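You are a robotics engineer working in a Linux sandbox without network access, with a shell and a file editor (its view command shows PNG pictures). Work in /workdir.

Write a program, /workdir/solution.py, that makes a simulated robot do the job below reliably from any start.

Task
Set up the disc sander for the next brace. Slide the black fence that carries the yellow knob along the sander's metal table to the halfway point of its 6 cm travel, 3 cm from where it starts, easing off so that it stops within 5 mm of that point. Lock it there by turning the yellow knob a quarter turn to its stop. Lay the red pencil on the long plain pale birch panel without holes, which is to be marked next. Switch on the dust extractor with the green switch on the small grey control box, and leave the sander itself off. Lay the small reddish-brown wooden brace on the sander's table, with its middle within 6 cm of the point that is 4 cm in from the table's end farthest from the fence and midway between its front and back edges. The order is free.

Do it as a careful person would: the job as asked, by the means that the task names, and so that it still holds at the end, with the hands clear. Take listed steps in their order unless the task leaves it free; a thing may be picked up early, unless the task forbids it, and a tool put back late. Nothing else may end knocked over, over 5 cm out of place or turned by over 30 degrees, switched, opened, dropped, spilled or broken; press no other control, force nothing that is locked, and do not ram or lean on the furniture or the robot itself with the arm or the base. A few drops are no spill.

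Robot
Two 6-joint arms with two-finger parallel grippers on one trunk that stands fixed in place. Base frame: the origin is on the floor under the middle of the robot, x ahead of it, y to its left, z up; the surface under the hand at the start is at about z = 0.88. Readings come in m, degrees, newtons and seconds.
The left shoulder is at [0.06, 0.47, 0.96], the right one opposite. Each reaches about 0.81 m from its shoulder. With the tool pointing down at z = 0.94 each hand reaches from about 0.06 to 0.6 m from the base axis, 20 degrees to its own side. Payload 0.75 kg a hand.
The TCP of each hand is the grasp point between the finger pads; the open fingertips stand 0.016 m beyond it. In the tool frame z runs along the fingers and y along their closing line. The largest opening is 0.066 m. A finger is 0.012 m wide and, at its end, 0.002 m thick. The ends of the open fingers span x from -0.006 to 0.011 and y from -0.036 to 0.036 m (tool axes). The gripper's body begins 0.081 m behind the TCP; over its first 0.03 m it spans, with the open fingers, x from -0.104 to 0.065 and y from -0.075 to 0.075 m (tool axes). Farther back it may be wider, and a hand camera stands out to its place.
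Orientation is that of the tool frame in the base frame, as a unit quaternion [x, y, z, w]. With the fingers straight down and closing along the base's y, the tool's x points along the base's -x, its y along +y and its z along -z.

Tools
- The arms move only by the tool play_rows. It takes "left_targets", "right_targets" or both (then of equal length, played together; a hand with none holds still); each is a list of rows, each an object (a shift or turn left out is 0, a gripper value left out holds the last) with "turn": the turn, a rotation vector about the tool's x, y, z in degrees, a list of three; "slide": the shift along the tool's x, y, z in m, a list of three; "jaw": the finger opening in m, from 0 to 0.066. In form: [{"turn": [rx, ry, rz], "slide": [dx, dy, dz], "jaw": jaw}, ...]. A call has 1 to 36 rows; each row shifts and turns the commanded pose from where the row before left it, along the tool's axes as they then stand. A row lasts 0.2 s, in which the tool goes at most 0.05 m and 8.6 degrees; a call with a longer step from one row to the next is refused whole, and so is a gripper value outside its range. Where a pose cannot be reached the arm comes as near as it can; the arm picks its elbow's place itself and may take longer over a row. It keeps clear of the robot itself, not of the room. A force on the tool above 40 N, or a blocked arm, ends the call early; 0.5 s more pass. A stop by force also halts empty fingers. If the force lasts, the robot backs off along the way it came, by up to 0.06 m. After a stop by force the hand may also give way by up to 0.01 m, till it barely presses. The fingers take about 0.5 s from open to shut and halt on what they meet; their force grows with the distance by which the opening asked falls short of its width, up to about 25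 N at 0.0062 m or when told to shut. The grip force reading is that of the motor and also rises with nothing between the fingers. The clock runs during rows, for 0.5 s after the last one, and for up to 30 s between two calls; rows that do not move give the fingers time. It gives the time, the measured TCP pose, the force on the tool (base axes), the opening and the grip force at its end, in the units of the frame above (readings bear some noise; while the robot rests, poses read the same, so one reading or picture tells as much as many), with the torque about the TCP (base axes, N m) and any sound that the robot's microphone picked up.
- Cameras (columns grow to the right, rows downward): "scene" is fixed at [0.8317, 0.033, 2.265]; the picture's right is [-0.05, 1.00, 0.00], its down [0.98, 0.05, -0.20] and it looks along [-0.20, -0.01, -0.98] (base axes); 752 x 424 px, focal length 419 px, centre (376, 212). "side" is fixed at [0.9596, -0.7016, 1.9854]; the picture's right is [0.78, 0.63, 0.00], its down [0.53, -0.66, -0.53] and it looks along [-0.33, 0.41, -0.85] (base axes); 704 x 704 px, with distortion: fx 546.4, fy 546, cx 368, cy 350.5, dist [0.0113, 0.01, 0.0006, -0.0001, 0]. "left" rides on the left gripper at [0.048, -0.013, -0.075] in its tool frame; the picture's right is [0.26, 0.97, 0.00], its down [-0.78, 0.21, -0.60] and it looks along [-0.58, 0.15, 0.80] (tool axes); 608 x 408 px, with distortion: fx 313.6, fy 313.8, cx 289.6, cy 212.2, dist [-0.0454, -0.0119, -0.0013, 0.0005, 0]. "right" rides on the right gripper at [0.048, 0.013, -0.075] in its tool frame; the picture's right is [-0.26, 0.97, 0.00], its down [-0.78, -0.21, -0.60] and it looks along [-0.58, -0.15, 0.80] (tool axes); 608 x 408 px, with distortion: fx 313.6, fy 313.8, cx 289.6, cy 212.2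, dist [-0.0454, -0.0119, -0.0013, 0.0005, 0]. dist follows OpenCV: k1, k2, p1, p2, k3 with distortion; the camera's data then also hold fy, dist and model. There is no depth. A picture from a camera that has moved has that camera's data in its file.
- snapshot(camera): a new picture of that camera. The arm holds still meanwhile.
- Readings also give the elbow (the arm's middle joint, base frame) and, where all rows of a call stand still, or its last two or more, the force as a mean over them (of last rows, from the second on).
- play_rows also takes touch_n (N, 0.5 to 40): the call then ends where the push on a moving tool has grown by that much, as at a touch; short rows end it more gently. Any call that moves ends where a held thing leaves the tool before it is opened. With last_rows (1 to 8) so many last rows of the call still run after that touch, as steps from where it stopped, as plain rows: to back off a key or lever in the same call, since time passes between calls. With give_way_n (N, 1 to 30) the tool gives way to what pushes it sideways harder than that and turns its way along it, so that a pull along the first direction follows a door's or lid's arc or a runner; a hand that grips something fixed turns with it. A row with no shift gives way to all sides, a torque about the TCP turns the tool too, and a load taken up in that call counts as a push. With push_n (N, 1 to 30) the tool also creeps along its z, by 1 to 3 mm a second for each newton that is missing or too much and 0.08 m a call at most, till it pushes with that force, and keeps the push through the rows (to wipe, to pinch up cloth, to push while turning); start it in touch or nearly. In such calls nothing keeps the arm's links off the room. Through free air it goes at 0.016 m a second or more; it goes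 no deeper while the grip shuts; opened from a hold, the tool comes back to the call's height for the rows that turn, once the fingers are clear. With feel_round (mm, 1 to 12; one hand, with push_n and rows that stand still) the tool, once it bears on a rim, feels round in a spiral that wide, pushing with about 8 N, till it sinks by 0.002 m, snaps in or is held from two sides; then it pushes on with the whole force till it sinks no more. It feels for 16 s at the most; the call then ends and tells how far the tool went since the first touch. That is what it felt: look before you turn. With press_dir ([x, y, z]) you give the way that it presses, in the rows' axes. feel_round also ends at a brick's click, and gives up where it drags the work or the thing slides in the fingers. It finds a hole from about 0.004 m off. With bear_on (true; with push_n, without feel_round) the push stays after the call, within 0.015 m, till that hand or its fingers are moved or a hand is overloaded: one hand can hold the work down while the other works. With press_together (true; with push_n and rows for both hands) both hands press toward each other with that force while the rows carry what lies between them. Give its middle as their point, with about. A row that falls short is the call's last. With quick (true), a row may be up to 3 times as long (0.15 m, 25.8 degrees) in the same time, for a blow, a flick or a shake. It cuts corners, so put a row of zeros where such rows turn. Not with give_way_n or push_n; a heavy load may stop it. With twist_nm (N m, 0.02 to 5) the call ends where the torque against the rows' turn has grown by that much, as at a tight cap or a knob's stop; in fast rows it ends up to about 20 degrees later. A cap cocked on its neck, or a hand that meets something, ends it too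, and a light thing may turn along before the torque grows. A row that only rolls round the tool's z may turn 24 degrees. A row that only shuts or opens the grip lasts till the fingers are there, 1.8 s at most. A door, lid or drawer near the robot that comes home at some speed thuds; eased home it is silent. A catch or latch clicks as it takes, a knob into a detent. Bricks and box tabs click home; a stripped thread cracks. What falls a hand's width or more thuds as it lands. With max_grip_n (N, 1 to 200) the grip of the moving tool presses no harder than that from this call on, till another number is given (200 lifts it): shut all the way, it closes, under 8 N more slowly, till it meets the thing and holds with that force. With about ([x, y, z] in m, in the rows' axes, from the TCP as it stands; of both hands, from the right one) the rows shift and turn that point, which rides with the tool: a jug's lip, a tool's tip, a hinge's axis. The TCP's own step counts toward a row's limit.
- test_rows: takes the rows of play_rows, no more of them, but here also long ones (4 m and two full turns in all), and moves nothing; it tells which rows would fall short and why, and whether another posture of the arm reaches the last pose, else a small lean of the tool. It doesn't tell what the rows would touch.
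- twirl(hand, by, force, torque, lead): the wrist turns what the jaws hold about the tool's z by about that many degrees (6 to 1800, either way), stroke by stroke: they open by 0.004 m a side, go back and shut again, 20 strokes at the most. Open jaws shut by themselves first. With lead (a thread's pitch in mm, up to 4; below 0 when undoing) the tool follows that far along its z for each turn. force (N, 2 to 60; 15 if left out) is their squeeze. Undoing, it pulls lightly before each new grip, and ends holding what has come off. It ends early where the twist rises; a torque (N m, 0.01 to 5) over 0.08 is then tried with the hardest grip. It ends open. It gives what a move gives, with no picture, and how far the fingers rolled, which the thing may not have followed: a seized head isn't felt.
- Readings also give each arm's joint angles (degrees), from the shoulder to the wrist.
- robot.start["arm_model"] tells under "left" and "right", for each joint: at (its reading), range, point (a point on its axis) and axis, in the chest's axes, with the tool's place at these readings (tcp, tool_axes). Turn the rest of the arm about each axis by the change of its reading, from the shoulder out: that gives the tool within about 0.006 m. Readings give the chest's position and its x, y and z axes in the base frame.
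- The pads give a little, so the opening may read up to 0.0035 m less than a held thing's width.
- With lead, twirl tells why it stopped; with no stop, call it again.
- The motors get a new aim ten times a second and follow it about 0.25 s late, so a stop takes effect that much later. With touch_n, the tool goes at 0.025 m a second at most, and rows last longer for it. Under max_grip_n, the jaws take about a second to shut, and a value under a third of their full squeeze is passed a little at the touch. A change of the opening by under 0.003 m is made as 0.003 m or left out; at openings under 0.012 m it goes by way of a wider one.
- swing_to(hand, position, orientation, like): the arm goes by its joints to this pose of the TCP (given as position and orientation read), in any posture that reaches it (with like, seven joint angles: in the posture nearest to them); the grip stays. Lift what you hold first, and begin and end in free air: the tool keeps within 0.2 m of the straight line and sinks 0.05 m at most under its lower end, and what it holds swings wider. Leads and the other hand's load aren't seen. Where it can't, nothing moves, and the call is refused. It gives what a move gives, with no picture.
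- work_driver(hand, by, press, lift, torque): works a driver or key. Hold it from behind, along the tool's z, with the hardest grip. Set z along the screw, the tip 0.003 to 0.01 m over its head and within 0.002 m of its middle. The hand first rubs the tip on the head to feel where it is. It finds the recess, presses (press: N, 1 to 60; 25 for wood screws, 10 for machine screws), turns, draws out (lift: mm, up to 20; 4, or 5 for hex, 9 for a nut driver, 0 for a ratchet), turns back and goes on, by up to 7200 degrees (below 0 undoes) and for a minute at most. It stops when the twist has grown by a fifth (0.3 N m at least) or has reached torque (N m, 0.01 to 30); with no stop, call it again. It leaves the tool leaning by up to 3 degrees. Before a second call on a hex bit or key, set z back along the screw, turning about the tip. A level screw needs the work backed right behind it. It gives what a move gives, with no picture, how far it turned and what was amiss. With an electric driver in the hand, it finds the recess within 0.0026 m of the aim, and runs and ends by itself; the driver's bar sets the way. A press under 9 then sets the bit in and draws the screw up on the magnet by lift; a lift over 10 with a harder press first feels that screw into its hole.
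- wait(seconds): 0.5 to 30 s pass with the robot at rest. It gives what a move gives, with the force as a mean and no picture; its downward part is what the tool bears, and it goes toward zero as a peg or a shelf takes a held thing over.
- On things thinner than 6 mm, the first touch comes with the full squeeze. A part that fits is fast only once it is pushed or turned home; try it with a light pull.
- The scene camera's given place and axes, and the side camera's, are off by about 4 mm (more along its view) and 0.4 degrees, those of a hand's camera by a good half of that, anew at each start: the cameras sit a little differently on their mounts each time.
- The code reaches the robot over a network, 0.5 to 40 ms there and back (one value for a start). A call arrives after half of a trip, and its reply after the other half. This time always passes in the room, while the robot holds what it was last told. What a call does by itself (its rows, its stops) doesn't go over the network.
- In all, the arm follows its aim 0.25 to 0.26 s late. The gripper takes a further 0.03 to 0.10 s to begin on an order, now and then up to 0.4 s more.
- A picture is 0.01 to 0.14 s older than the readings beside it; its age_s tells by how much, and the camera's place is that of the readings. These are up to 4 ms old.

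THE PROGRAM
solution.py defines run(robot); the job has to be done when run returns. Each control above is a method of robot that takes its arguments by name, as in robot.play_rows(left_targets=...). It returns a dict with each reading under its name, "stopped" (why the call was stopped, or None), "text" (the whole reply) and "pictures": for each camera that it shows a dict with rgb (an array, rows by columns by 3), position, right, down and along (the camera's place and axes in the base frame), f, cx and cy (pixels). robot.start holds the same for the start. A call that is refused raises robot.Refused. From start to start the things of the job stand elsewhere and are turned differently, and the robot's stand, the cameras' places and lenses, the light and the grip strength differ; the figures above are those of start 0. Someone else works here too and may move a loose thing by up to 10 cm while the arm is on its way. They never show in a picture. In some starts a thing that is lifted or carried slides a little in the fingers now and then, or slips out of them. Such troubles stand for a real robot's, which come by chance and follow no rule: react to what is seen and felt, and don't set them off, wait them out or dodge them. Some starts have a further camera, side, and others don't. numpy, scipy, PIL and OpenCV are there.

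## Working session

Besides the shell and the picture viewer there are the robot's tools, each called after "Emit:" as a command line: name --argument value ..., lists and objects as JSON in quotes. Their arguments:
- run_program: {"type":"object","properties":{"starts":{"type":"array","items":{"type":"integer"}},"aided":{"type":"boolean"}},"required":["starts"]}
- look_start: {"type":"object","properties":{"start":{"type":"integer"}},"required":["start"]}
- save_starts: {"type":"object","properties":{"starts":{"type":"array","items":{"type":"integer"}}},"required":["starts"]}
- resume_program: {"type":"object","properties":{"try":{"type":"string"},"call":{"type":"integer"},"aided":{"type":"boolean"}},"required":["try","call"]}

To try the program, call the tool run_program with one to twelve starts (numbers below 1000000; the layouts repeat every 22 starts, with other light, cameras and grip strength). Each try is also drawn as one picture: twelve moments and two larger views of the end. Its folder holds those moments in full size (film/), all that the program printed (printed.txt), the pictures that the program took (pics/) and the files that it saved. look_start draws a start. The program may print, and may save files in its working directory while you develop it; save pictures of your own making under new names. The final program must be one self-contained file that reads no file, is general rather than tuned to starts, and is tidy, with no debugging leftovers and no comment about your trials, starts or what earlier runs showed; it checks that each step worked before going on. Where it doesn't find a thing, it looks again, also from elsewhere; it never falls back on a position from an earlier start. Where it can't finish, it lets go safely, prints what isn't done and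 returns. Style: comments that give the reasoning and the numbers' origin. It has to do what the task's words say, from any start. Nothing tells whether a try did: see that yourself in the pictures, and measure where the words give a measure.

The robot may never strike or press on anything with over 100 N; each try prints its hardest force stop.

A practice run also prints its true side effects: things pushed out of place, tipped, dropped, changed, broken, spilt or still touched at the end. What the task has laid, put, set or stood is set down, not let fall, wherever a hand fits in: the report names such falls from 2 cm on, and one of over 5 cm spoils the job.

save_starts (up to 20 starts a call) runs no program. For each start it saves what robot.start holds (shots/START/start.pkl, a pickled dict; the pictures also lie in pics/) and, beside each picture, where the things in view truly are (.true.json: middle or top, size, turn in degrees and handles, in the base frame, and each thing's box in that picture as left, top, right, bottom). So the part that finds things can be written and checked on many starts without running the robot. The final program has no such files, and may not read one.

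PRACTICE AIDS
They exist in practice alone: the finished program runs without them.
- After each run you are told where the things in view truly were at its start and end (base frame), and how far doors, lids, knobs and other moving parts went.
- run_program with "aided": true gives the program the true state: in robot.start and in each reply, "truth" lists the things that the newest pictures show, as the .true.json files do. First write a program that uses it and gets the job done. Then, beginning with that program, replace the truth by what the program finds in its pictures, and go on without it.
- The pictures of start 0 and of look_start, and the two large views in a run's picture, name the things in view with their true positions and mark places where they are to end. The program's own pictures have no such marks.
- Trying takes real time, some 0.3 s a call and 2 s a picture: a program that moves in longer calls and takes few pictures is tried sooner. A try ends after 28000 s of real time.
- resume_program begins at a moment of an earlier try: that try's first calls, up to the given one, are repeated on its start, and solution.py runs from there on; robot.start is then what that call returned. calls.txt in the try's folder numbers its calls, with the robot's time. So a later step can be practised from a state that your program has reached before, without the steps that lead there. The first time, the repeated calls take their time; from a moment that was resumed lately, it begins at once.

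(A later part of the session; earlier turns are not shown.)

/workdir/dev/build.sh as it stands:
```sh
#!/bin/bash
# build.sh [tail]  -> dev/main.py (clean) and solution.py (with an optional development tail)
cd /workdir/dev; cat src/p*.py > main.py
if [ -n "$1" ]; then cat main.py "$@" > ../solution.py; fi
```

```bash
cd /workdir/dev; cat src/p6.py
```

```text
# --------------------------------------------------------------------------- the workshop

# Points on the gripper's body (its extent is the description's) and on the wrist behind it.
BODY = np.vstack([lattice(np.linspace(-0.104, 0.065, 8), spread(0.075, 7), (-0.081, -0.125)),
                  lattice((-0.035, 0.035), (-0.035, 0.035), (-0.16, -0.2, -0.24))])


def finger_points(gap):
    corners = np.stack([finger_corners(gap, side).reshape(2, 4, 3) for side in (-1, 1)], 1)
    return np.vstack([(corners[0] + share * (corners[1] - corners[0])).reshape(-1, 3)
                      for share in np.linspace(0, 1, 6)])


class Workshop:
    """The arms, what is known about the things, and the means to look and to get about."""
    CLUTTER_TOP = BENCH + 0.11      # a single picture gives no heights; taken as a hand high
    CELL = 0.005

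    def __init__(self, robot):
        self.robot, self.belief = robot, Belief()
        self.troubles = (Failed, robot.Refused, ValueError)     # the last is a fit that can't be solved
        self.arms = [Arm(robot, name, self.belief) for name in ('left', 'right')]
        self.sander, self.box, self.panel = Sander(), ControlBox(), Panel()
        self.brace, self.pencil = Brace(), Pencil()
        self.things = (self.sander, self.box, self.panel, self.brace, self.pencil)
        # The part of the bench that lies before the robot and within its reach.
        self.middle, self.extent = np.array([0.52, 0.0]), np.array([0.3, 0.75])
        for thing in self.things:
            self.belief.reset(thing.name, *thing.first_state())
        self.located = set()
        self.upset = set()      # things that fell or were knocked: they may lie askew, or on the sander's table
        self.missed = {}        # where the hands last looked for a thing in vain
        self.clutter = None

    def frame(self, thing):
        return thing.frame(self.belief)

    def height_under(self, place):
        """The top of what a loose thing would lie on here: the panel, or else the bench."""
        if self.panel in self.located:
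            x, y, _ = apply(inv(self.frame(self.panel)), [*place, 0])
            if -0.06 < x < 0.54 and abs(y) < 0.098:
                return self.panel.height(self.belief)
        return BENCH

    def put(self, belief, thing, x, y, yaw, floor=None):
        """Note a thing as found by its colours: to about 12 mm and 8 degrees."""
        if floor is None:
            floor = self.height_under((x, y)) if thing.loose else BENCH
        belief.reset(thing.name, (x, y, floor + thing.above_bench, yaw), (0.012, 0.012, 0.001, 8))

    def forget(self, thing):
        self.located.discard(thing)
        if thing.loose:
            self.belief.reset(thing.name, [0], [0.1], first=4)      # till seen otherwise, it lies flat

    def doubt(self, thing, why):
        """The thing isn't where it was thought to be, or was mistaken for something else. Gives the error to raise."""
        self.missed[thing] = self.belief[thing.name][:2]
        self.forget(thing)
        return Failed(why)

    def mask_for(self, view, thing, height):
        """The pixels in which to look for a thing at this height.

        The sander's table is as pale as the panel, its disc as brown as the brace, its switch as red as the pencil.
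        """
        if thing in (self.sander, self.box) or self.sander not in self.located:
            return view.clear
        to_camera = inv(view.camera(self.belief)) @ self.frame(self.sander)
        boxes = [self.sander.disc] if height > ALOFT else self.sander.solids[:3]
        return view.without(*[apply(to_camera, box.corners()) for box in boxes])

    # ----- looking

    def overview(self, things, picture=None):
        """Look for things in the scene camera's picture, and note what else stands on the bench."""
        view = View(picture or self.robot.snapshot(camera='scene')['pictures']['scene'])
        for thing in things:
            self.forget(thing)
            regions, finds = [(BENCH, self.middle, self.extent)], []
            if thing in self.upset and self.sander in self.located:
                x, y, z = apply(self.frame(self.sander), self.sander.table.centre + (0, 0, self.sander.table.half[2]))
                regions.append((z, np.array([x, y]), self.sander.table.half[:2]))
            for floor, middle, extent in regions:
                self.put(self.belief, thing, *middle, 0, floor)
                finds.append((*search(view, self.belief, thing, self.mask_for(view, thing, floor), middle, extent, thing.yaws), floor))
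            score, *place, floor = max(finds)
            self.put(self.belief, thing, *place, floor if floor > ALOFT else None)
            if score > thing.sure:
                self.located.add(thing)
        self.map_clutter(view)
        return view

    def map_clutter(self, view):
        """How far each spot of the bench is from anything unknown: what is darker and less yellow."""
        to_camera = inv(view.given_pose)
        xs, ys = (middle + np.arange(-extent, extent, self.CELL) for middle, extent in zip(self.middle, self.extent))
        cells = lattice(xs, ys, [BENCH])
        known = [apply(self.frame(thing), Box(box.centre, box.half + 0.012).corners())
                 for thing in self.located for box in thing.solids]
        hand = np.vstack([BODY, finger_points(WIDE_OPEN)])
        known += [apply(arm.true_pose(arm.home, self.belief), hand) for arm in self.arms]
        pixels = view.pixels(apply(to_camera, cells))
        seen = sample(view.without(*[apply(to_camera, corners) for corners in known]), pixels) > 0.99
        colours = sample(view.log, pixels)
        bench = np.median(colours[seen & (colours @ DARK < np.percentile(colours[seen] @ DARK, 30))], 0)
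        clutter = seen & ((colours - bench) @ (DARK + 4 * RED - 2 * YELLOW) > 0.85)     # shadows stay under 0.7
        clutter = cv2.morphologyEx(clutter.reshape(len(xs), -1).astype(np.uint8), cv2.MORPH_OPEN, np.ones((3, 3)))
        clutter[:3] = 0         # the bench's own front edge
        self.clutter = self.CELL * cv2.distanceTransform(1 - clutter, cv2.DIST_L2, 5)

    def look(self, arm, thing, reach=0.08):
        """Measure the thing in a picture of this hand. A loose one may have been moved by `reach`."""
        view, known = arm.snapshot(), thing in self.located
        x, y, z, yaw = self.belief[thing.name][:4]
        mask, yaws = self.mask_for(view, thing, z), thing.yaws + (yaw if thing.loose else 0)

        def sighted(belief):
            """The belief with the thing put where its colours show."""
            _, *place = search(view, belief, thing, mask, np.array([x, y]), reach, yaws)
            anew = belief.copy()
            self.put(anew, thing, *place, z - thing.above_bench if z > ALOFT else None)
            return anew

        def fit(belief, start=None):
            return Fit(belief, view, thing, mask, start and thing.frame(start))

        anew = sighted(self.belief)
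        best = max((fit(self.belief, start) for start in (None, anew, anew)), key=Fit.quality)
        # Other guesses: it lies elsewhere, or it or its parts stand otherwise.
        if thing.loose or not known:
            best = better(best, [fit(anew, anew), fit(anew)])
        if best.quality() < 0.72 and (not thing.loose or known and thing in self.upset):
            rivals = []
            for mean, sigma in thing.settings(self.belief):
                guess = (self.belief if known else anew).copy()
                guess.reset(thing.name, mean, sigma, first=4)
                if thing.loose:
                    guess = sighted(guess)
                    guess.loosen(thing.name, (0, 0, 0.005, 0, 0))
                rivals.append(fit(guess, guess if thing.loose else None))
            best = better(best, rivals)
        # True matches reach 0.7 to 0.9, chance ones about 0.5, and more where a wide area was searched.
        if best.quality() < (0.6 if known else 0.7):
            return False
        best.update(self.belief)
        self.located.add(thing)
        return True

    def viewpoints(self, arm, thing, near, backs):
        """Joint angles from which the thing shows, best first; all are close to the pose `near`."""
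        points, options = thing.key_points(self.belief), []
        for back, shift, tip, side in itertools.product(backs, (0, 0.03, 0.06), (0, -15, 15, -30), (0, -0.03, 0.03)):
            tool = near @ pose(turn=(0, tip, 0)) @ pose((shift, side, -back))
            cost = 3 * (1 - arm.sight(tool, points)) + 2 * (shift + abs(side) + abs(back - backs[0])) + abs(tip) / 150
            options.append((cost, tool))
        found = 0
        for _, tool in sorted(options, key=lambda option: option[0]):
            joints = arm.reach(tool, spare=0.02)
            if joints is not None and self.room(tool, WIDE_OPEN) > 0.02:
                yield joints
                found += 1
                if found > 20:
                    return

    def inspect(self, arm, thing, near, backs=(0.08, 0.11, 0.14), reach=0.08):
        """Go and measure the thing; where one picture doesn't do, try from two other places."""
        for joints in itertools.islice(self.viewpoints(arm, thing, near, backs), 0, None, 8):
            self.travel(arm, joints, WIDE_OPEN)
            if self.look(arm, thing, reach):
                return True
        return False

    def measure(self, arm, thing, near, backs, reach=0.08):
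        if not self.inspect(arm, thing, near, backs, reach):
            raise self.doubt(thing, f'the {thing.name} does not show where it should be')

    def sweep(self, thing):
        """Last resort: each hand looks down on the bench from several places.

        The camera looks well ahead of the fingers. To see the strip along the bench's front,
        which the parked hands hide from the scene camera, the hand is rolled round.
        """
        for arm in sorted(self.arms, key=lambda arm: norm(arm.chain.shoulder[:2] - self.belief[thing.name][:2])):
            inward = -np.sign(arm.chain.shoulder[1])
            for (radius, roll), heading in itertools.product(((0.33, 0), (0.38, 160)), (30, 0, 60)):
                way = level(*arm.chain.shoulder[:2], 0, inward * heading)
                tool = way @ tool_pose((radius, 0, BENCH + 0.28), 0, 0, inward * roll)
                joints = arm.reach(tool)
                if joints is None or self.room(tool, WIDE_OPEN) < 0.02:
                    continue
                self.travel(arm, joints, WIDE_OPEN)
                self.forget(thing)
                self.put(self.belief, thing, *apply(tool, (-0.1, 0, 0))[:2], 0, BENCH)
                if self.look(arm, thing, 0.3) and self.confirm(arm, thing, tool):
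                    return
            self.park(arm)
        self.forget(thing)
        raise Failed(f'the {thing.name} is nowhere to be seen')

    def confirm(self, arm, thing, tool):
        """Seen from afar or only in part, a thing may be mistaken or misplaced: look again from close by."""
        self.belief.loosen(thing.name, (0.05, 0.05))
        over = moved(tool, (self.frame(thing) - tool)[:3, 3])
        return self.inspect(arm, thing, over, (0.15, 0.18), 0.14)

    def find(self, thing):
        """Make sure that there is a place to go to: from the scene camera, or else from the hands'."""
        if thing in self.located:
            return
        for arm in self.arms:
            self.park(arm)
        view = self.overview([thing])
        # Where the scene camera points once more to a place that the hands found empty, it is deceived.
        if norm(self.belief[thing.name][:2] - self.missed.pop(thing, np.inf)) < 0.04 and thing is not self.sander:
            self.forget(thing)
        if thing not in self.located:
            self.sweep(thing)
            self.map_clutter(view)      # the thing itself is no clutter

    # ----- getting about

    def room(self, tool, gap, but=None, load=None):
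        """The least distance from the hand to anything. `but` is the thing the fingers are after."""
        fingers, body = apply(tool, finger_points(gap)), apply(tool, BODY)
        if load is not None:
            body = np.vstack([body, apply(tool, load)])
        points = np.vstack([fingers, body])
        least = (points if but is None else body)[:, 2].min() - BENCH
        for thing in self.located:
            frames = thing.frames(self.belief)
            for part, box in [(0, box) for box in thing.solids] + thing.blinds():
                least = min(least, box.distance(apply(inv(frames[part]), body if thing is but else points)).min())
        cells = (points[:, :2] - self.middle + self.extent) / self.CELL
        cells = np.clip(np.rint(cells).astype(int), 0, np.array(self.clutter.shape) - 1)
        beside, above = self.clutter[cells[:, 0], cells[:, 1]], points[:, 2] - self.CLUTTER_TOP
        return min(least, np.where(beside > 0, np.hypot(beside, np.maximum(above, 0)), above).min())

    def detours(self, arm, end, other):
        """Stops near one end of a way: above it, toward the other end or the shoulder, or tucked in."""
        tool = arm.true_pose(end, self.belief)
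        inward, onward = (unit((place - tool[:3, 3]) * (1, 1, 0))
                          for place in (arm.chain.shoulder, arm.chain.pose(other)[:3, 3]))
        shifts = [(0, 0, rise) for rise in (0.05, 0.12, 0.19, 0.23)]
        shifts += [(0, 0, rise) + aside for rise in (0.015, 0.04) for aside in (0.07 * inward, 0.14 * onward)]
        yield np.r_[end[0], arm.home[1:5], end[5]]
        for shift in shifts:
            # Farther in toward the shoulder, where the reach demands it.
            options = (arm.reach(moved(tool, shift + back * inward), end) for back in np.arange(0, 0.2, 0.02))
            yield from itertools.islice((joints for joints in options if joints is not None), 1)

    def route(self, arm, start, goal, gap, load=None):
        """The stops of the easiest clear way between two postures; if none is clear, of the least tight one."""
        outs, ins = ([[]] + [[joints] for joints in self.detours(arm, *ends)] for ends in ((start, goal), (goal, start)))
        ends = np.array([arm.true_pose(joints, self.belief) for joints in (start, goal)])
        rooms = np.array([self.room(tool, gap, load=load) for tool in ends])

        @functools.cache
        def lack(a, b):
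            # A margin of 20 to 30 mm covers the arm's errors and its sway. An end may itself be
            # closer to something than that; from there the way must gain 1 mm in every 10.
            # An end that seems to be inside something must be left much sooner.
            a, b, worst = np.array(a), np.array(b), 0.0
            for share in np.linspace(0, 1, int(np.abs(b - a).max() / 4) + 3):
                tool = arm.true_pose(a + share * (b - a), self.belief)
                away = norm((tool - ends)[:, :3, 3], axis=1)
                wanted = np.clip(0, rooms, rooms + 0.6 * away) + 0.1 * away - 0.004
                worst = max(worst, min(0.03 if load is None else 0.02, *wanted) - self.room(tool, gap, load=load))
            return worst

        def effort(stops):
            # Short and low ways first: what slips from the fingers should not fall far, nor off the bench's front.
            places = np.array([arm.chain.pose(joints)[:3, 3] for joints in stops])
            length = norm(np.diff(places, axis=0), axis=1).sum() + 0.03 * len(stops)
            return length + (places[:, 2].max() if load is None else 4 * (places[:, 2].max() - places[:, 0].min()))

        best = (np.inf, None)
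        for stops in sorted(([start, *a, *b, goal] for a in outs for b in ins), key=effort):
            legs = [(tuple(a), tuple(b)) for a, b in zip(stops, stops[1:])]
            if all(lack(*leg) < best[0] for leg in legs):
                best = (max(lack(*leg) for leg in legs), stops)
            if best[0] == 0:
                break
        return best[1][1:]

    def travel(self, arm, goal, jaw=None, load=None):
        for joints in self.route(arm, arm.joints(), goal, max(arm.gap(), jaw or 0), load):
            arm.swing(joints, 0.03 if load is None else 0.02, jaw)

    def park(self, arm):
        if np.abs(arm.joints() - arm.home).max() > 5:
            self.travel(arm, arm.home, WIDE_OPEN)

    def let_go(self, arm, width):
        """Open just enough, and draw the fingers back along themselves. Empty ones could push what they missed."""
        if arm.gap() > EMPTY:
            arm.grip(max(width, arm.gap()))
        arm.move(arm.tool() @ pose((0, 0, -0.04)))

    def clear_hands(self):
        """Bring both hands home from wherever a step ended. Friction alone can stop a move, so try again."""
        for arm in self.arms:
            for _ in range(4):
                try:
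                    if self.room(arm.tool(), arm.gap()) < 0.015:
                        self.let_go(arm, min(max(arm.gap() + 0.008, 0.024), WIDE_OPEN))
                except self.troubles as trouble:
                    print(trouble)
                try:
                    self.park(arm)
                    arm.anchor(arm.home)
                    break
                except self.troubles as trouble:
                    print(trouble)
```

```bash
cd /workdir/dev; cat src/p7.py; cat tail.py
```

```text
# ------------------------------------------------------------------------------- the job

class Job(Workshop):
    TRAVEL = 0.030          # half of the fence's 6 cm
    NEAR = 0.0038           # of the 5 mm allowed, the rest is kept for the error of measuring
    QUARTER = 90

    def __init__(self, robot):
        super().__init__(robot)
        self.set_down = set()       # things that the hand laid where they are, and that didn't fall there

    # ----- fence and knob

    def knob_grip(self, stance, travel, turn):
        """The pose that holds the wing by its flat sides, with the tool's axis through its middle.

        The knob is too far for a hand from straight above. A leaning hand turns it by
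        rolling alone, the wing pivoting between the pads as in a universal joint.
        """
        heading, tilt, first_roll = stance
        sander = self.frame(self.sander)
        wing = sander @ level(0, -travel, 0, -turn)
        tool = tool_pose(wing[:3, 3], heading, tilt)
        x, y, _ = tool[:3, :3].T @ wing[:3, 0]
        # The roll grows with the turn; of its two solutions, take the one that goes on from the first.
        roll = first_roll + turn + wrap(np.degrees(np.arctan2(y, x)) - first_roll - turn, 180)
        # The tips go 7 mm past the wing's middle, which keeps them off the fence below.
        return tool @ pose(turn=(0, 0, roll)) @ pose((0, 0, 0.007 - TIP))

    def knob_stance(self, arms):
        """The arm, and its least lean that reaches, with which the pads lie flattest on the wing."""
        knob, options = self.frame(self.sander)[:3, 3], []
        for arm in arms:
            x, y, _ = knob - arm.chain.shoulder
            heading = np.degrees(np.arctan2(y, x))
            # The camera is to be on the near side, where it sees the table, halfway through the turn.
            first_roll = wrap(heading - self.belief[self.sander.name][3] + 45, 180) - 45
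            for tilt in range(10, 60, 2):
                stance = (heading, tilt, first_roll)
                grips = [self.knob_grip(stance, self.TRAVEL * (turn > 0), turn) for turn in (0, 1, 45, 105)]
                if all(arm.reach(grip, spare=0.028) is not None for grip in grips):
                    askew = np.mean([abs(grip[2, 1]) for grip in grips[:3]])
                    options.append((askew + max(0, tilt - 50) / 20, arm, stance))
                    break
        if not options:
            raise Failed('the knob is out of reach')
        return min(options, key=first)[1:]

    def setting(self):
        """The fence's travel and the knob's turn."""
        return self.belief[self.sander.name][4:]

    def expect(self, travel, turn):
        self.belief.reset(self.sander.name, (travel, turn), (0.004, 12), first=4)

    def take_knob(self, arm, stance):
        def grip():
            return self.knob_grip(stance, *self.setting())

        self.travel(arm, self.need(arm, grip() @ pose((0, 0, -0.04))), WIDE_OPEN)
        self.look(arm, self.sander)
        # Once the wing is turned across the fence, a wide opening would set the lower finger on it.
        # Narrower, the fingers may touch the wing and are led by it: no more nudging then.
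        opening, within = (0.028, 0.002) if self.setting()[1] < 30 else (0.022, None)
        arm.move(grip() @ pose((0, 0, -0.018)), 0.005, opening, within=0.003)
        arm.move(grip(), 0.003, within=within)
        # The wing is 8 mm thick; leaning pads stand up to 19 mm apart on it and its stem.
        if not EMPTY < arm.grip(0) < 0.021:
            raise Failed('the fingers missed the knob')

    def watch_fence(self, arm):
        """Measure the setting with the knob in hand. The fingers may hide its wing, but not table and fence."""
        belief, view = self.belief.copy(), arm.snapshot()
        belief.loosen(arm.name, np.r_[[0.5] * 6, [0.001] * 3, [0] * 6])     # the load bends the arm, for now
        fit = max((Fit(belief, view, self.sander, view.clear) for _ in range(3)), key=lambda fit: fit.support[:2].min())
        if fit.support[:2].min() > 0.55:
            fit.update(belief)
            self.expect(*belief[self.sander.name][4:])
        return self.setting()

    def ease_fence(self, arm, within):
        """Slide the held fence to its mark in ever shorter steps, with a look after each.

        Each step adds to the last command, so it also takes up the slack in the joints.
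        """
        along, slack = -self.frame(self.sander)[:3, 1], 0.0
        for _ in range(7):
            travel, turn = self.watch_fence(arm)
            miss, start = self.TRAVEL - travel, arm.tool()
            if abs(miss) < within or abs(slack) > 0.01:     # more slack than that, and the lock has taken
                return
            step = np.sign(miss) * max(abs(miss) - 0.004, 0.7 * abs(miss))
            if abs(step) > 0.01:
                arm.move(moved(start, step * along), 0.002)
            else:
                arm.nudge(step * along)
            went = (arm.tool() - start)[:3, 3] @ along
            slack += (step - went) * (abs(step) <= 0.01)
            self.expect(travel + went, turn)

    def work_knob(self, arm, stance):
        """Slide and lock in one hold, since every new grip would shift the loose fence by some millimetres.

        Returns whether the knob's stop was felt.
        """
        self.take_knob(arm, stance)

        def roll_for(turn):
            return self.need(arm, self.knob_grip(stance, self.TRAVEL, turn))[5]

        def turn_to(turn):
            self.expect(self.setting()[0], np.clip(turn, 0, self.QUARTER))
            arm.roll(roll_for(turn) - arm.joints()[5])

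        # The pads give, so the wing trails the hand by 10 to 20 degrees: the hand turns past each stop.
        travel, turn = self.setting()
        if turn < 60 or abs(travel - self.TRAVEL) > self.NEAR:
            if turn > 20:
                turn_to(-10)
            self.ease_fence(arm, 0.0012)
            # Most of the nudge that turning gives the fence comes early, while it can still be put right.
            turn_to(40)
            self.ease_fence(arm, 0.002)
        widest = 0.008      # the wing's thickness
        for beyond in (14, 20, 26):
            turn_to(self.QUARTER + beyond)
            # A knob that still turns holds the wrist back by up to 1.4 degrees; 1.6 are about 0.4 N m.
            felt = abs(arm.command[5] - arm.joints()[5]) > 1.6
            if self.watch_fence(arm)[1] > self.QUARTER - 4 and felt:
                break
            # Against the stop the wing prises the pads apart. If they close instead, they are riding off it.
            if arm.gap() < widest - 0.0015:
                break
            widest = max(widest, arm.gap())
        self.let_go(arm, 0.024)
        return felt

    def set_fence(self):
        self.find(self.sander)
        arm, stance = self.knob_stance(self.arms)
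        # Seen from afar and from two sides, the sander gives away this arm's errors.
        for turn, backs in ((45, (0.15, 0.18, 0.12)), (90, (0.09, 0.12))):
            self.inspect(arm, self.sander, self.knob_grip(stance, self.setting()[0], turn), backs)
        stance, felt = self.knob_stance([arm])[1], False
        for attempt in itertools.count():
            self.measure(arm, self.sander, self.knob_grip(stance, *self.setting()), (0.06, 0.09, 0.12))
            travel, turn = self.setting()
            # The turn is seen only to about 4 degrees, so the stop must also have been felt, or tried twice.
            if abs(travel - self.TRAVEL) < self.NEAR and turn > self.QUARTER - 5 and (felt or attempt > 1):
                return
            if attempt == 4:
                raise Failed('the fence does not stay at its mark, or the knob does not reach its stop')
            felt = self.work_knob(arm, stance)

    # ----- extractor switch

    def lever_grip(self, stance, lean):
        """The pose that pinches the lever's round head from left and right, so it can pivot in the pads."""
        slant, tilt = stance
        head = apply(self.frame(self.box) @ pose(turn=(0, lean, 0)), (0, 0, 0.027))
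        return tool_pose(head, self.belief[self.box.name][3] + slant, tilt) @ pose((-0.004, 0, 0.008 - TIP))

    def lever_stance(self, arms):
        """The arm that reaches with the least lean, and as square to the box as it can."""
        stances = sorted(itertools.product((0, -10, 10, -20, 20, -30, 30), range(10, 60, 2)),
                         key=lambda stance: abs(stance[0]) + stance[1])
        # Pulling takes reach to spare: near full stretch, friction alone reads like a hard push.
        for spare, stance, arm in itertools.product((0.05, 0.03), stances, arms):
            if arm.reach(self.lever_grip(stance, self.box.OFF), spare=spare) is not None:
                return arm, stance
        raise self.doubt(self.box, 'the switch is out of reach')

    def switch_on(self):
        self.find(self.box)
        arm, stance = self.lever_stance(self.arms)
        for _ in range(4):
            # From straight ahead the lever's lean hardly shows, so it is also seen from the side.
            upright = self.lever_grip(stance, 0)
            views = [self.inspect(arm, self.box, upright @ pose(turn=(0, 0, roll))) for roll in (70, 0)]
            if not any(views):
                raise self.doubt(self.box, 'the control box does not show clearly')
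            lean = self.belief[self.box.name][4]
            if lean < 0:        # it rests only at its two stops
                return
            stance = self.lever_stance([arm])[1]
            self.travel(arm, self.need(arm, self.lever_grip(stance, lean) @ pose((0, 0, -0.04))), WIDE_OPEN)
            self.look(arm, self.box)
            arm.move(self.lever_grip(stance, lean), 0.005, jaw=0.03, within=0.002)
            if arm.grip(0) > EMPTY:
                self.belief.reset(self.box.name, [0], [22], first=4)
                start, front = arm.tool(), -self.frame(self.box)[:3, 0]
                # It snaps home past the middle of its 20 mm stroke; a stiff one holds the soft arm back.
                for stroke in (0.02, 0.006, 0.006, 0.006):
                    arm.draw(stroke * front)
                    if (arm.tool() - start)[:3, 3] @ front > 0.015:
                        break
            self.let_go(arm, 0.03)
        raise Failed('the lever does not stay on')

    def need(self, arm, tool):
        joints = arm.reach(tool, spare=0.002)
        if joints is None:
            raise Failed(f'the {arm.name} arm cannot reach')
        return joints

    # ----- brace and pencil

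    def grips(self, thing):
        """Ways to hold a long thing across its middle: (cost, the tool's pose in its frame)."""
        for heading, tilt, (along, aside) in itertools.product((0, 180), thing.tilts, thing.grip_places):
            tool = tool_pose((along, aside, 0), heading, tilt) @ pose((-0.004, 0, -0.01))      # the pads' middle
            lowest = apply(tool, finger_corners(0, 1))[:, 2].min()
            rise = thing.tip_height - thing.above_bench - lowest
            yield abs(tilt) / 30 + abs(along) / 0.02 + abs(aside) / 0.007, tool @ pose((0, 0, rise / tool[2, 2]))

    def brace_goal(self):
        """4 cm in from the table's end that is far from the fence, midway across."""
        table = self.sander.table
        return self.frame(self.sander) @ pose(table.centre + (0, 0.04 - table.half[1], table.half[2] + self.brace.above_bench))

    def brace_rests(self):
        # Along the table is the tidiest. Turned, it is kept 15 mm from the disc and moved toward the front.
        for turn, inward in itertools.product((0, 15, -15, 30, -30, 45, -45, 60, -60), (0.015, 0)):
            half_across = 0.06 * abs(np.sin(np.radians(turn))) + 0.015
            shift = min(-0.005, 0.039 - half_across)
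            overhang = max(0, half_across - shift - 0.05)
            yield abs(turn) / 40 + 20 * (overhang + 0.015 - inward), self.brace_goal() @ level(shift, inward, 0, 90 + turn)

    def pencil_rests(self):
        # Only the panel's near end is bare and in reach. Across it, a little askew, the pencil has most margin.
        for turn, along in itertools.product((15, -15, 0, 30, -30), (0, -0.015)):
            yield abs(abs(turn) - 15) / 30 - along * 30, self.frame(self.panel) @ level(along, 0, self.pencil.above_bench, 90 + turn)

    def bench_rests(self, thing):
        """Bare spots of the bench close to the thing, and a hand's width from its front edge."""
        place, outline = self.frame(thing)[:2, 3], thing.outline()
        for *shift, yaw in lattice(spread(0.15, 7), spread(0.15, 7), (0, 45, 90, 135)):
            rest = level(*(place + shift), BENCH + thing.above_bench, yaw)
            points = apply(rest, outline)
            if points[:, 0].min() > self.middle[0] - self.extent[0] + 0.08:
                # Tried 25 mm up, so that the bench itself doesn't count as near.
                room = self.room(rest @ tool_pose((0, 0, 0.025), 0, 0), thing.opening, thing, outline)
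                if room > 0.022 and all(self.height_under(point[:2]) == BENCH for point in points):
                    yield 10 * norm(shift), rest

    def in_place(self, thing):
        if thing is self.brace:
            offset = (inv(self.brace_goal()) @ self.frame(thing))[:3, 3]
            return norm(offset[:2]) < 0.05 and abs(offset[2]) < 0.008       # 6 cm are allowed
        ends = apply(inv(self.frame(self.panel)) @ self.frame(thing), thing.marks)
        return ends[:, 0].min() > -0.055 and np.abs(ends[:, 1]).max() < 0.093

    def strain(self, arm, tool, thing):
        """The cost of working at this pose: next to none with room around the hand and reach to spare."""
        if arm.reach(tool, spare=0.015) is None or arm.reach(self.above(arm, tool), spare=0.008) is None:
            return np.inf
        stretched = arm.reach(tool, spare=0.03) is None
        # Raised a little, so that the top which the thing lies on doesn't count as too near.
        room = min(self.room(at, thing.opening, thing) for at in (moved(tool, (0, 0, 0.007)), self.above(arm, tool)))
        # A fingertip that came down on the panel's edge would close above what lies beside the panel.
        tips = apply(tool, lattice([0.004], spread(thing.opening / 2 + 0.005, 2), [TIP]))
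        perched = any(self.height_under(tip[:2]) > tip[2] + 0.005 for tip in tips)
        return 0.5 * stretched + 3 * perched + 100 * max(0, 0.015 - room) + 200 * max(0, -room)

    def above(self, arm, tool):
        """35 mm over a pose, and a little toward the shoulder to save reach."""
        inward = unit((arm.chain.shoulder - tool[:3, 3]) * (1, 1, 0))
        return moved(tool, 0.008 * inward + (0, 0, 0.035))

    def best_rest(self, arm, thing, grip, rests):
        """The cheapest rest, either end first; the less the wrist must roll to get there, the better."""
        roll = self.need(arm, self.frame(thing) @ grip)[5]
        options = []
        for (cost, rest), flip in itertools.product(rests, (0, 180)):
            rest = rest @ level(0, 0, 0, flip)
            cost += self.strain(arm, rest @ grip, thing)
            options.append((cost + (cost < np.inf and abs(self.need(arm, rest @ grip)[5] - roll) / 300), rest))
        return min(options, key=first)

    def best_grip(self, thing, arms, rests):
        """The arm and grip that suit both where the thing lies and where it is to lie: (cost, arm, grip)."""
        best = (np.inf, None, None)
        options = [(cost + self.strain(arm, self.frame(thing) @ grip, thing), arm, grip)
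                   for arm in arms for cost, grip in self.grips(thing)]
        for cost, arm, grip in sorted(options, key=first):
            if cost < best[0]:
                best = min(best, (cost + self.best_rest(arm, thing, grip, rests)[0], arm, grip), key=first)
        return best

    def plan(self, thing, arms, rests):
        """Arm, grip and rests. Where no one grip does well, the thing goes to the open bench first."""
        best = (*self.best_grip(thing, arms, rests), rests)
        if best[0] > 6:     # with room all round, the costs add up to 4 at most
            spots = sorted(self.bench_rests(thing), key=first)[:12]
            cost, arm, grip = self.best_grip(thing, arms, spots) if spots else best[:3]
            best = min(best, (cost + 3, arm, grip, spots), key=first)
        if best[0] == np.inf:
            raise self.doubt(thing, f'no grip on the {thing.name} is within reach')
        return best[1:]

    def pick(self, arm, thing, goals):
        """Take the thing, having looked once more from close by; it may have been moved meanwhile."""
        for _ in range(4):
            _, grip, rests = self.plan(thing, [arm], goals)
            planned = self.frame(thing) @ grip
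            self.measure(arm, thing, planned, (0.11, 0.14, 0.08), reach=0.14)
            if norm(pose_miss(self.frame(thing) @ grip, planned) * (1, 1, 1, 0.1, 0.1, 0.1)) > 0.025:
                continue
            planned = self.frame(thing) @ grip
            self.travel(arm, self.need(arm, self.above(arm, planned)), WIDE_OPEN)
            if self.look(arm, thing, 0.14) and norm(pose_miss(self.frame(thing) @ grip, planned)[:3]) < 0.01:
                break
        else:
            raise Failed(f'the {thing.name} does not stay where it is seen')
        rest = self.best_rest(arm, thing, grip, rests)[1]
        self.lower(arm, self.frame(thing) @ grip, thing.opening)
        arm.grip(0)
        if not self.holds(arm, thing):
            self.upset.add(thing)
            raise self.doubt(thing, f'the fingers missed the {thing.name}')
        self.forget(thing)
        grip[1, 3] = 0      # closing has centred it
        return grip, rest

    def lower(self, arm, tool, jaw=None):
        """Line up in free air, then sink by small steps until the hand touches down or is just past the pose."""
        arm.move(moved(tool, (0, 0, 0.016)), 0.006, jaw, within=0.003)
        arm.move(moved(tool, (0, 0, 0.005)), 0.003)     # heights are known to about 5 mm
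        for _ in range(6):
            # Sinking freely, friction reads as up to 9 N upward; at long reach as more, but mostly sideways.
            force = arm.reading('force')
            if force[2] > 11 + 0.3 * norm(force[:2]):
                arm.send([(arm.command + 2 * arm.joints()) / 3])    # ease off, so that the fingers can slide
                return
            if (arm.tool() - tool)[2, 3] < 0:
                return
            arm.nudge((0, 0, -0.002))

    def holds(self, arm, thing):
        # The pads may read up to 3.5 mm less than the thing is thick.
        return -0.005 < arm.gap() - 2 * thing.body.half[1] < 0.004

    def slide_in_hand(self, arm, thing, grip):
        """How far the held thing has slid, in the tool's axes. Any tipping is undone as it is set down."""
        belief, view = self.belief.copy(), arm.snapshot()
        belief.reset(Held.name, np.zeros(4), (0.01, 0.001, 0.01, 10))
        fit = max((Fit(belief, view, Held(view, thing, grip), view.clear) for _ in range(3)), key=Fit.quality)
        if fit.quality() > 0.6:
            fit.update(belief)
        return belief[Held.name][:3]

    def carry(self, arm, thing, grip, rest):
        """Set the held thing down at its rest; if the way there stays blocked, where it came from."""
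        load = apply(inv(grip), thing.outline())
        load = np.vstack([load, load + (0, 0, 0.02)])       # room for it to slide down in the fingers
        origin = self.frame(thing)
        for place in (rest, rest, rest, origin, origin, None):
            if place is None:       # as a last resort, straight down from where it is
                place = arm.tool() @ inv(grip)
                place[2, 3] = origin[2, 3]
            self.put(self.belief, thing, *place[:2, 3], turn_of(place)[2], place[2, 3] - thing.above_bench)
            try:
                if (arm.tool() @ inv(grip))[2, 3] < origin[2, 3] + 0.015:
                    arm.move(self.above(arm, arm.tool()), 0.008)
                self.travel(arm, self.need(arm, self.above(arm, place @ grip)), load=load)
                # The pencil is held at the very tips, so it can't slide outward and still be there.
                slide = self.slide_in_hand(arm, thing, grip) if thing is self.brace else np.zeros(3)
                self.lower(arm, place @ grip @ pose(-slide))
                break
            except self.troubles as trouble:
                print(f'Carrying the {thing.name}: {trouble}')
                arm.grip(0)
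                # A stop just over the place is the thing touching down early.
                if not self.holds(arm, thing) or norm((place @ grip - arm.tool())[:3, 3]) < 0.012:
                    break
        if not self.holds(arm, thing):
            self.upset.add(thing)
            raise Failed(f'the {thing.name} slipped out of the fingers')
        self.located.add(thing)
        self.set_down.add(thing)
        arm.grip(thing.opening - 0.006)
        arm.move(self.above(arm, arm.tool()), 0.008)

    def lay(self, thing, base, rests):
        """Lay the thing on the base at one of its rests. One that fell there is taken up and laid anew."""
        def laid():
            if thing not in self.set_down or thing not in self.located:
                return False
            self.measure(arm, thing, place, (0.1, 0.07, 0.13))
            return self.in_place(thing)

        self.find(base)
        self.find(thing)
        goals = list(rests())
        arm, grip, spots = self.plan(thing, self.arms, goals)
        place = self.best_rest(arm, thing, grip, spots)[1] @ grip
        # The base is measured first, while the fingers are empty and out of the picture's way.
        if spots is goals:
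            self.measure(arm, base, place, (0.13, 0.1, 0.16))
        if self.in_place(thing) and laid():
            return
        grip, rest = self.pick(arm, thing, list(rests()))
        self.set_down.discard(thing)
        self.carry(arm, thing, grip, rest)
        place = self.frame(thing) @ grip
        if not laid():
            raise Failed(f'the {thing.name} is not yet in its place')

    def still_there(self, thing):
        """Whether the scene camera shows the thing within 3 cm of where it was laid."""
        view = View(self.robot.snapshot(camera='scene')['pictures']['scene'])
        x, y, z = self.belief[thing.name][:3]
        score = search(view, self.belief, thing, self.mask_for(view, thing, z), np.array([x, y]), 0.03, thing.yaws)[0]
        return score > 0.3      # a bare spot scores about 0.1, the thing 0.5 to 1

    def lay_brace(self):
        self.lay(self.brace, self.sander, self.brace_rests)

    def lay_pencil(self):
        self.lay(self.pencil, self.panel, self.pencil_rests)


def run(robot):
    job = Job(robot)
    job.overview(job.things, robot.start['pictures']['scene'])
    # The brace comes last: on the sander's table it would be in the way at the knob, and could be swept off.
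    steps = {'set and lock the fence': (job.set_fence, None),
             'switch on the dust extractor': (job.switch_on, None),
             'lay the pencil on the birch panel': (job.lay_pencil, job.pencil),
             "lay the brace on the sander's table": (job.lay_brace, job.brace)}
    done = set()
    # Each step begins by looking at how things stand, so it can simply be begun again. Later rounds
    # take up what still failed, as the way may be clearer now, and what has been moved since.
    for name in list(steps) * 3:
        step, thing = steps[name]
        if name in done and thing and not job.still_there(thing):
            done.remove(name)
        for _ in range(2):
            if name not in done:
                try:
                    step()
                    done.add(name)
                except job.troubles as trouble:
                    print(f'Trying to {name}: {trouble}')
                job.clear_hands()
    for name in steps:
        if name not in done:
            print(f'Not done: {name}')


# ======== development only ========
import pickle, traceback, builtins
LOG = open('log.txt', 'w')
def print(*a):
    builtins.print(*a, file=LOG, flush=True)
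    if not str(a[0]).startswith(('#', '   ')): builtins.print(str(a[0])[:1500 if 'Traceback' in str(a[0]) else 170])
np.set_printoptions(suppress=True, linewidth=220, precision=2)
DEV = dict(log=[], n=0, verbose=True)
_look, _send, _Fit_init, _snap = Workshop.look, Arm.send, Fit.__init__, Arm.snapshot
def _fit_init(self, *a, **k):
    _Fit_init(self, *a, **k); DEV.setdefault('fits', []).append(self)
Fit.__init__ = _fit_init
def _snapshot(self):
    o = self.robot.snapshot(camera=self.name); DEV['truth'] = o.get('truth'); DEV['pic'] = o['pictures'][self.name]
    return HandView(o['pictures'][self.name], self, self.gap())
Arm.snapshot = _snapshot
def look(self, arm, thing, reach=0.08):
    DEV['fits'] = []; before = self.belief.copy()
    ok = _look(self, arm, thing, reach); view = DEV['fits'][0].view
    f = max(DEV['fits'], key=Fit.quality); v = self.belief[thing.name]; DEV['n'] += 1
    tr = ''
    for t in DEV.get('truth') or []:
        if (thing.name, t['name']) in (('sander', 'sander fence'), ('sander', 'fence lock'), ('control box', 'extractor switch')): tr += f" true {t['now']}"
        if thing.loose and thing.name in t['name']: tr += f" true {t['centre']} {t.get('yaw')}"
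    rel = inv(view.tool(self.belief)) @ thing.frames(self.belief)[-1]; rel0 = inv(view.tool(before)) @ thing.frames(before)[-1]
    extra = v[3:].copy()
    if thing.name == 'sander': extra[1] *= 1000
    print(f"#{DEV['n']} {arm.name[0]} {thing.name[:3]} {'ok' if ok else 'NO'} q", np.array([x.quality() for x in DEV['fits']]), 'sup', f.support, f'u {norm(f.u):.1f}',
          (v[:3] * 1e3).round(1), extra.round(1), 'd', ((rel - rel0)[:3, 3] * 1e3).round(1), tr)
    im = view.rgb.astype(np.uint8).copy()
    if hasattr(f, 'hits') and len(f.hits) == len(f.pixels):
        for p, h in zip(f.pixels, f.hits): cv2.circle(im, tuple(map(int, np.round(p))), 1, (0, 255, 255) if h > .5 else (255, 0, 255), -1)
    cv2.putText(im, f"{DEV['n']} {thing.name} {f.quality():.2f}", (5, 400), 0, .6, (0, 255, 0), 2)
    cv2.imwrite(f"fit_{DEV['n']:03d}.jpg", im[..., ::-1])
    DEV['log'].append(dict(n=DEV['n'], arm=arm.name, thing=thing.name, reach=reach, pic=DEV['pic'], gap=arm.gap(), mean=before.mean, cov=before.cov, slots=before.slots, located=[t.name for t in self.located]))
    return ok
Workshop.look = look
_watch = Job.watch_fence
def watch_fence(self, arm):
    DEV['fits'] = []; v = _watch(self, arm); f = max(DEV['fits'], key=lambda f: f.support[:2].min())
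    print(f"#w {v[0]*1e3:.1f} {v[1]:.0f} sup", f.support, 'true', [t['now'] for t in DEV.get('truth') or [] if t['name'] in ('sander fence', 'fence lock')], 'gap', arm.gap())
    return v
Job.watch_fence = watch_fence
def send(self, commands, jaw=None):
    import inspect
    try: _send(self, commands, jaw)
    finally:
        r = self.reply; names = [f.function for f in inspect.stack()[1:5] if f.function not in ('follow',)]
        sound = [l for l in r['text'].split('\n') if 'sound' in l.lower() or 'hear' in l.lower()]
        for t in r.get('truth') or []:
            if 0.002 < self.gap() < .035 and names[0] != 'grip' and 'carry' in [f.function for f in inspect.stack()[:9]] and any(k in t['name'] for k in ('brace', 'pencil')) and norm(np.array(t['centre']) - self.tool()[:3, 3]) < .08:
                sound = sound + [f"held {(apply(inv(self.tool()), t['centre']) * 1e3).round(0)}"]
        if True:
            print(f"   {r['clock']:.1f} {self.name[0]} {'<'.join(names[:2])} n{len(commands)} at", (self.tool()[:3, 3] * 1e3).round(1), 'lag', (self.joints() - commands[-1]).round(1), 'F', np.round(self.reading('force')), 'gap', self.gap(), r['stopped'] or '', *sound, *[l for l in r['text'].split('\n') if 'out of reach' in l])
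Arm.send = send
_anchor = Arm.anchor
def anchor(self, joints):
    off = self.joints() - joints
    if np.abs(off).max() > 2.5: print('ANCHOR', self.name, off)
    _anchor(self, joints)
Arm.anchor = anchor
_still = Job.still_there
def still_there(self, thing):
    ok = _still(self, thing)
    print(('# still' if ok else 'NOT STILL'), thing.name)
    return ok
Job.still_there = still_there
_slide = Job.slide_in_hand
def slide_in_hand(self, arm, thing, grip):
    DEV['fits'] = []; v = _slide(self, arm, thing, grip); f = max(DEV['fits'], key=Fit.quality); DEV['n'] += 1
    tr = [(apply(inv(arm.tool()), t['centre']) - inv(grip)[:3, 3]) * 1e3 for t in DEV.get('truth') or [] if thing.name in t['name']]
    print(f"#h{DEV['n']} {thing.name} q", np.array([x.quality() for x in DEV['fits']]), 'fit', f.state(f.u)['held'] * (1e3, 1e3, 1e3, 1), 'true', *tr)
    im = f.view.rgb.astype(np.uint8).copy()
    if hasattr(f, 'hits') and len(f.hits) == len(f.pixels):
        for p, h in zip(f.pixels, f.hits): cv2.circle(im, tuple(map(int, np.round(p))), 1, (0, 255, 255) if h > .5 else (255, 0, 255), -1)
    cv2.imwrite(f"held_{DEV['n']:03d}.jpg", im[..., ::-1])
    DEV.setdefault('held', []).append(dict(n=DEV['n'], arm=arm.name, thing=thing.name, pic=DEV['pic'], gap=arm.gap(), grip=grip, mean=self.belief.mean.copy(), cov=self.belief.cov.copy()))
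    return v
Job.slide_in_hand = slide_in_hand
_run = run
def run(robot):
    try: _run(robot)
    except Exception: print(traceback.format_exc())
    finally: pickle.dump(dict(start=dict(robot.start), log=DEV['log'], held=DEV.get('held')), open('log.pkl', 'wb'))
```

```bash
cd /workdir/dev; ./build.sh tail.py; python -c "import ast;ast.parse(open('/workdir/solution.py').read())"
```

```text
(no output)
```

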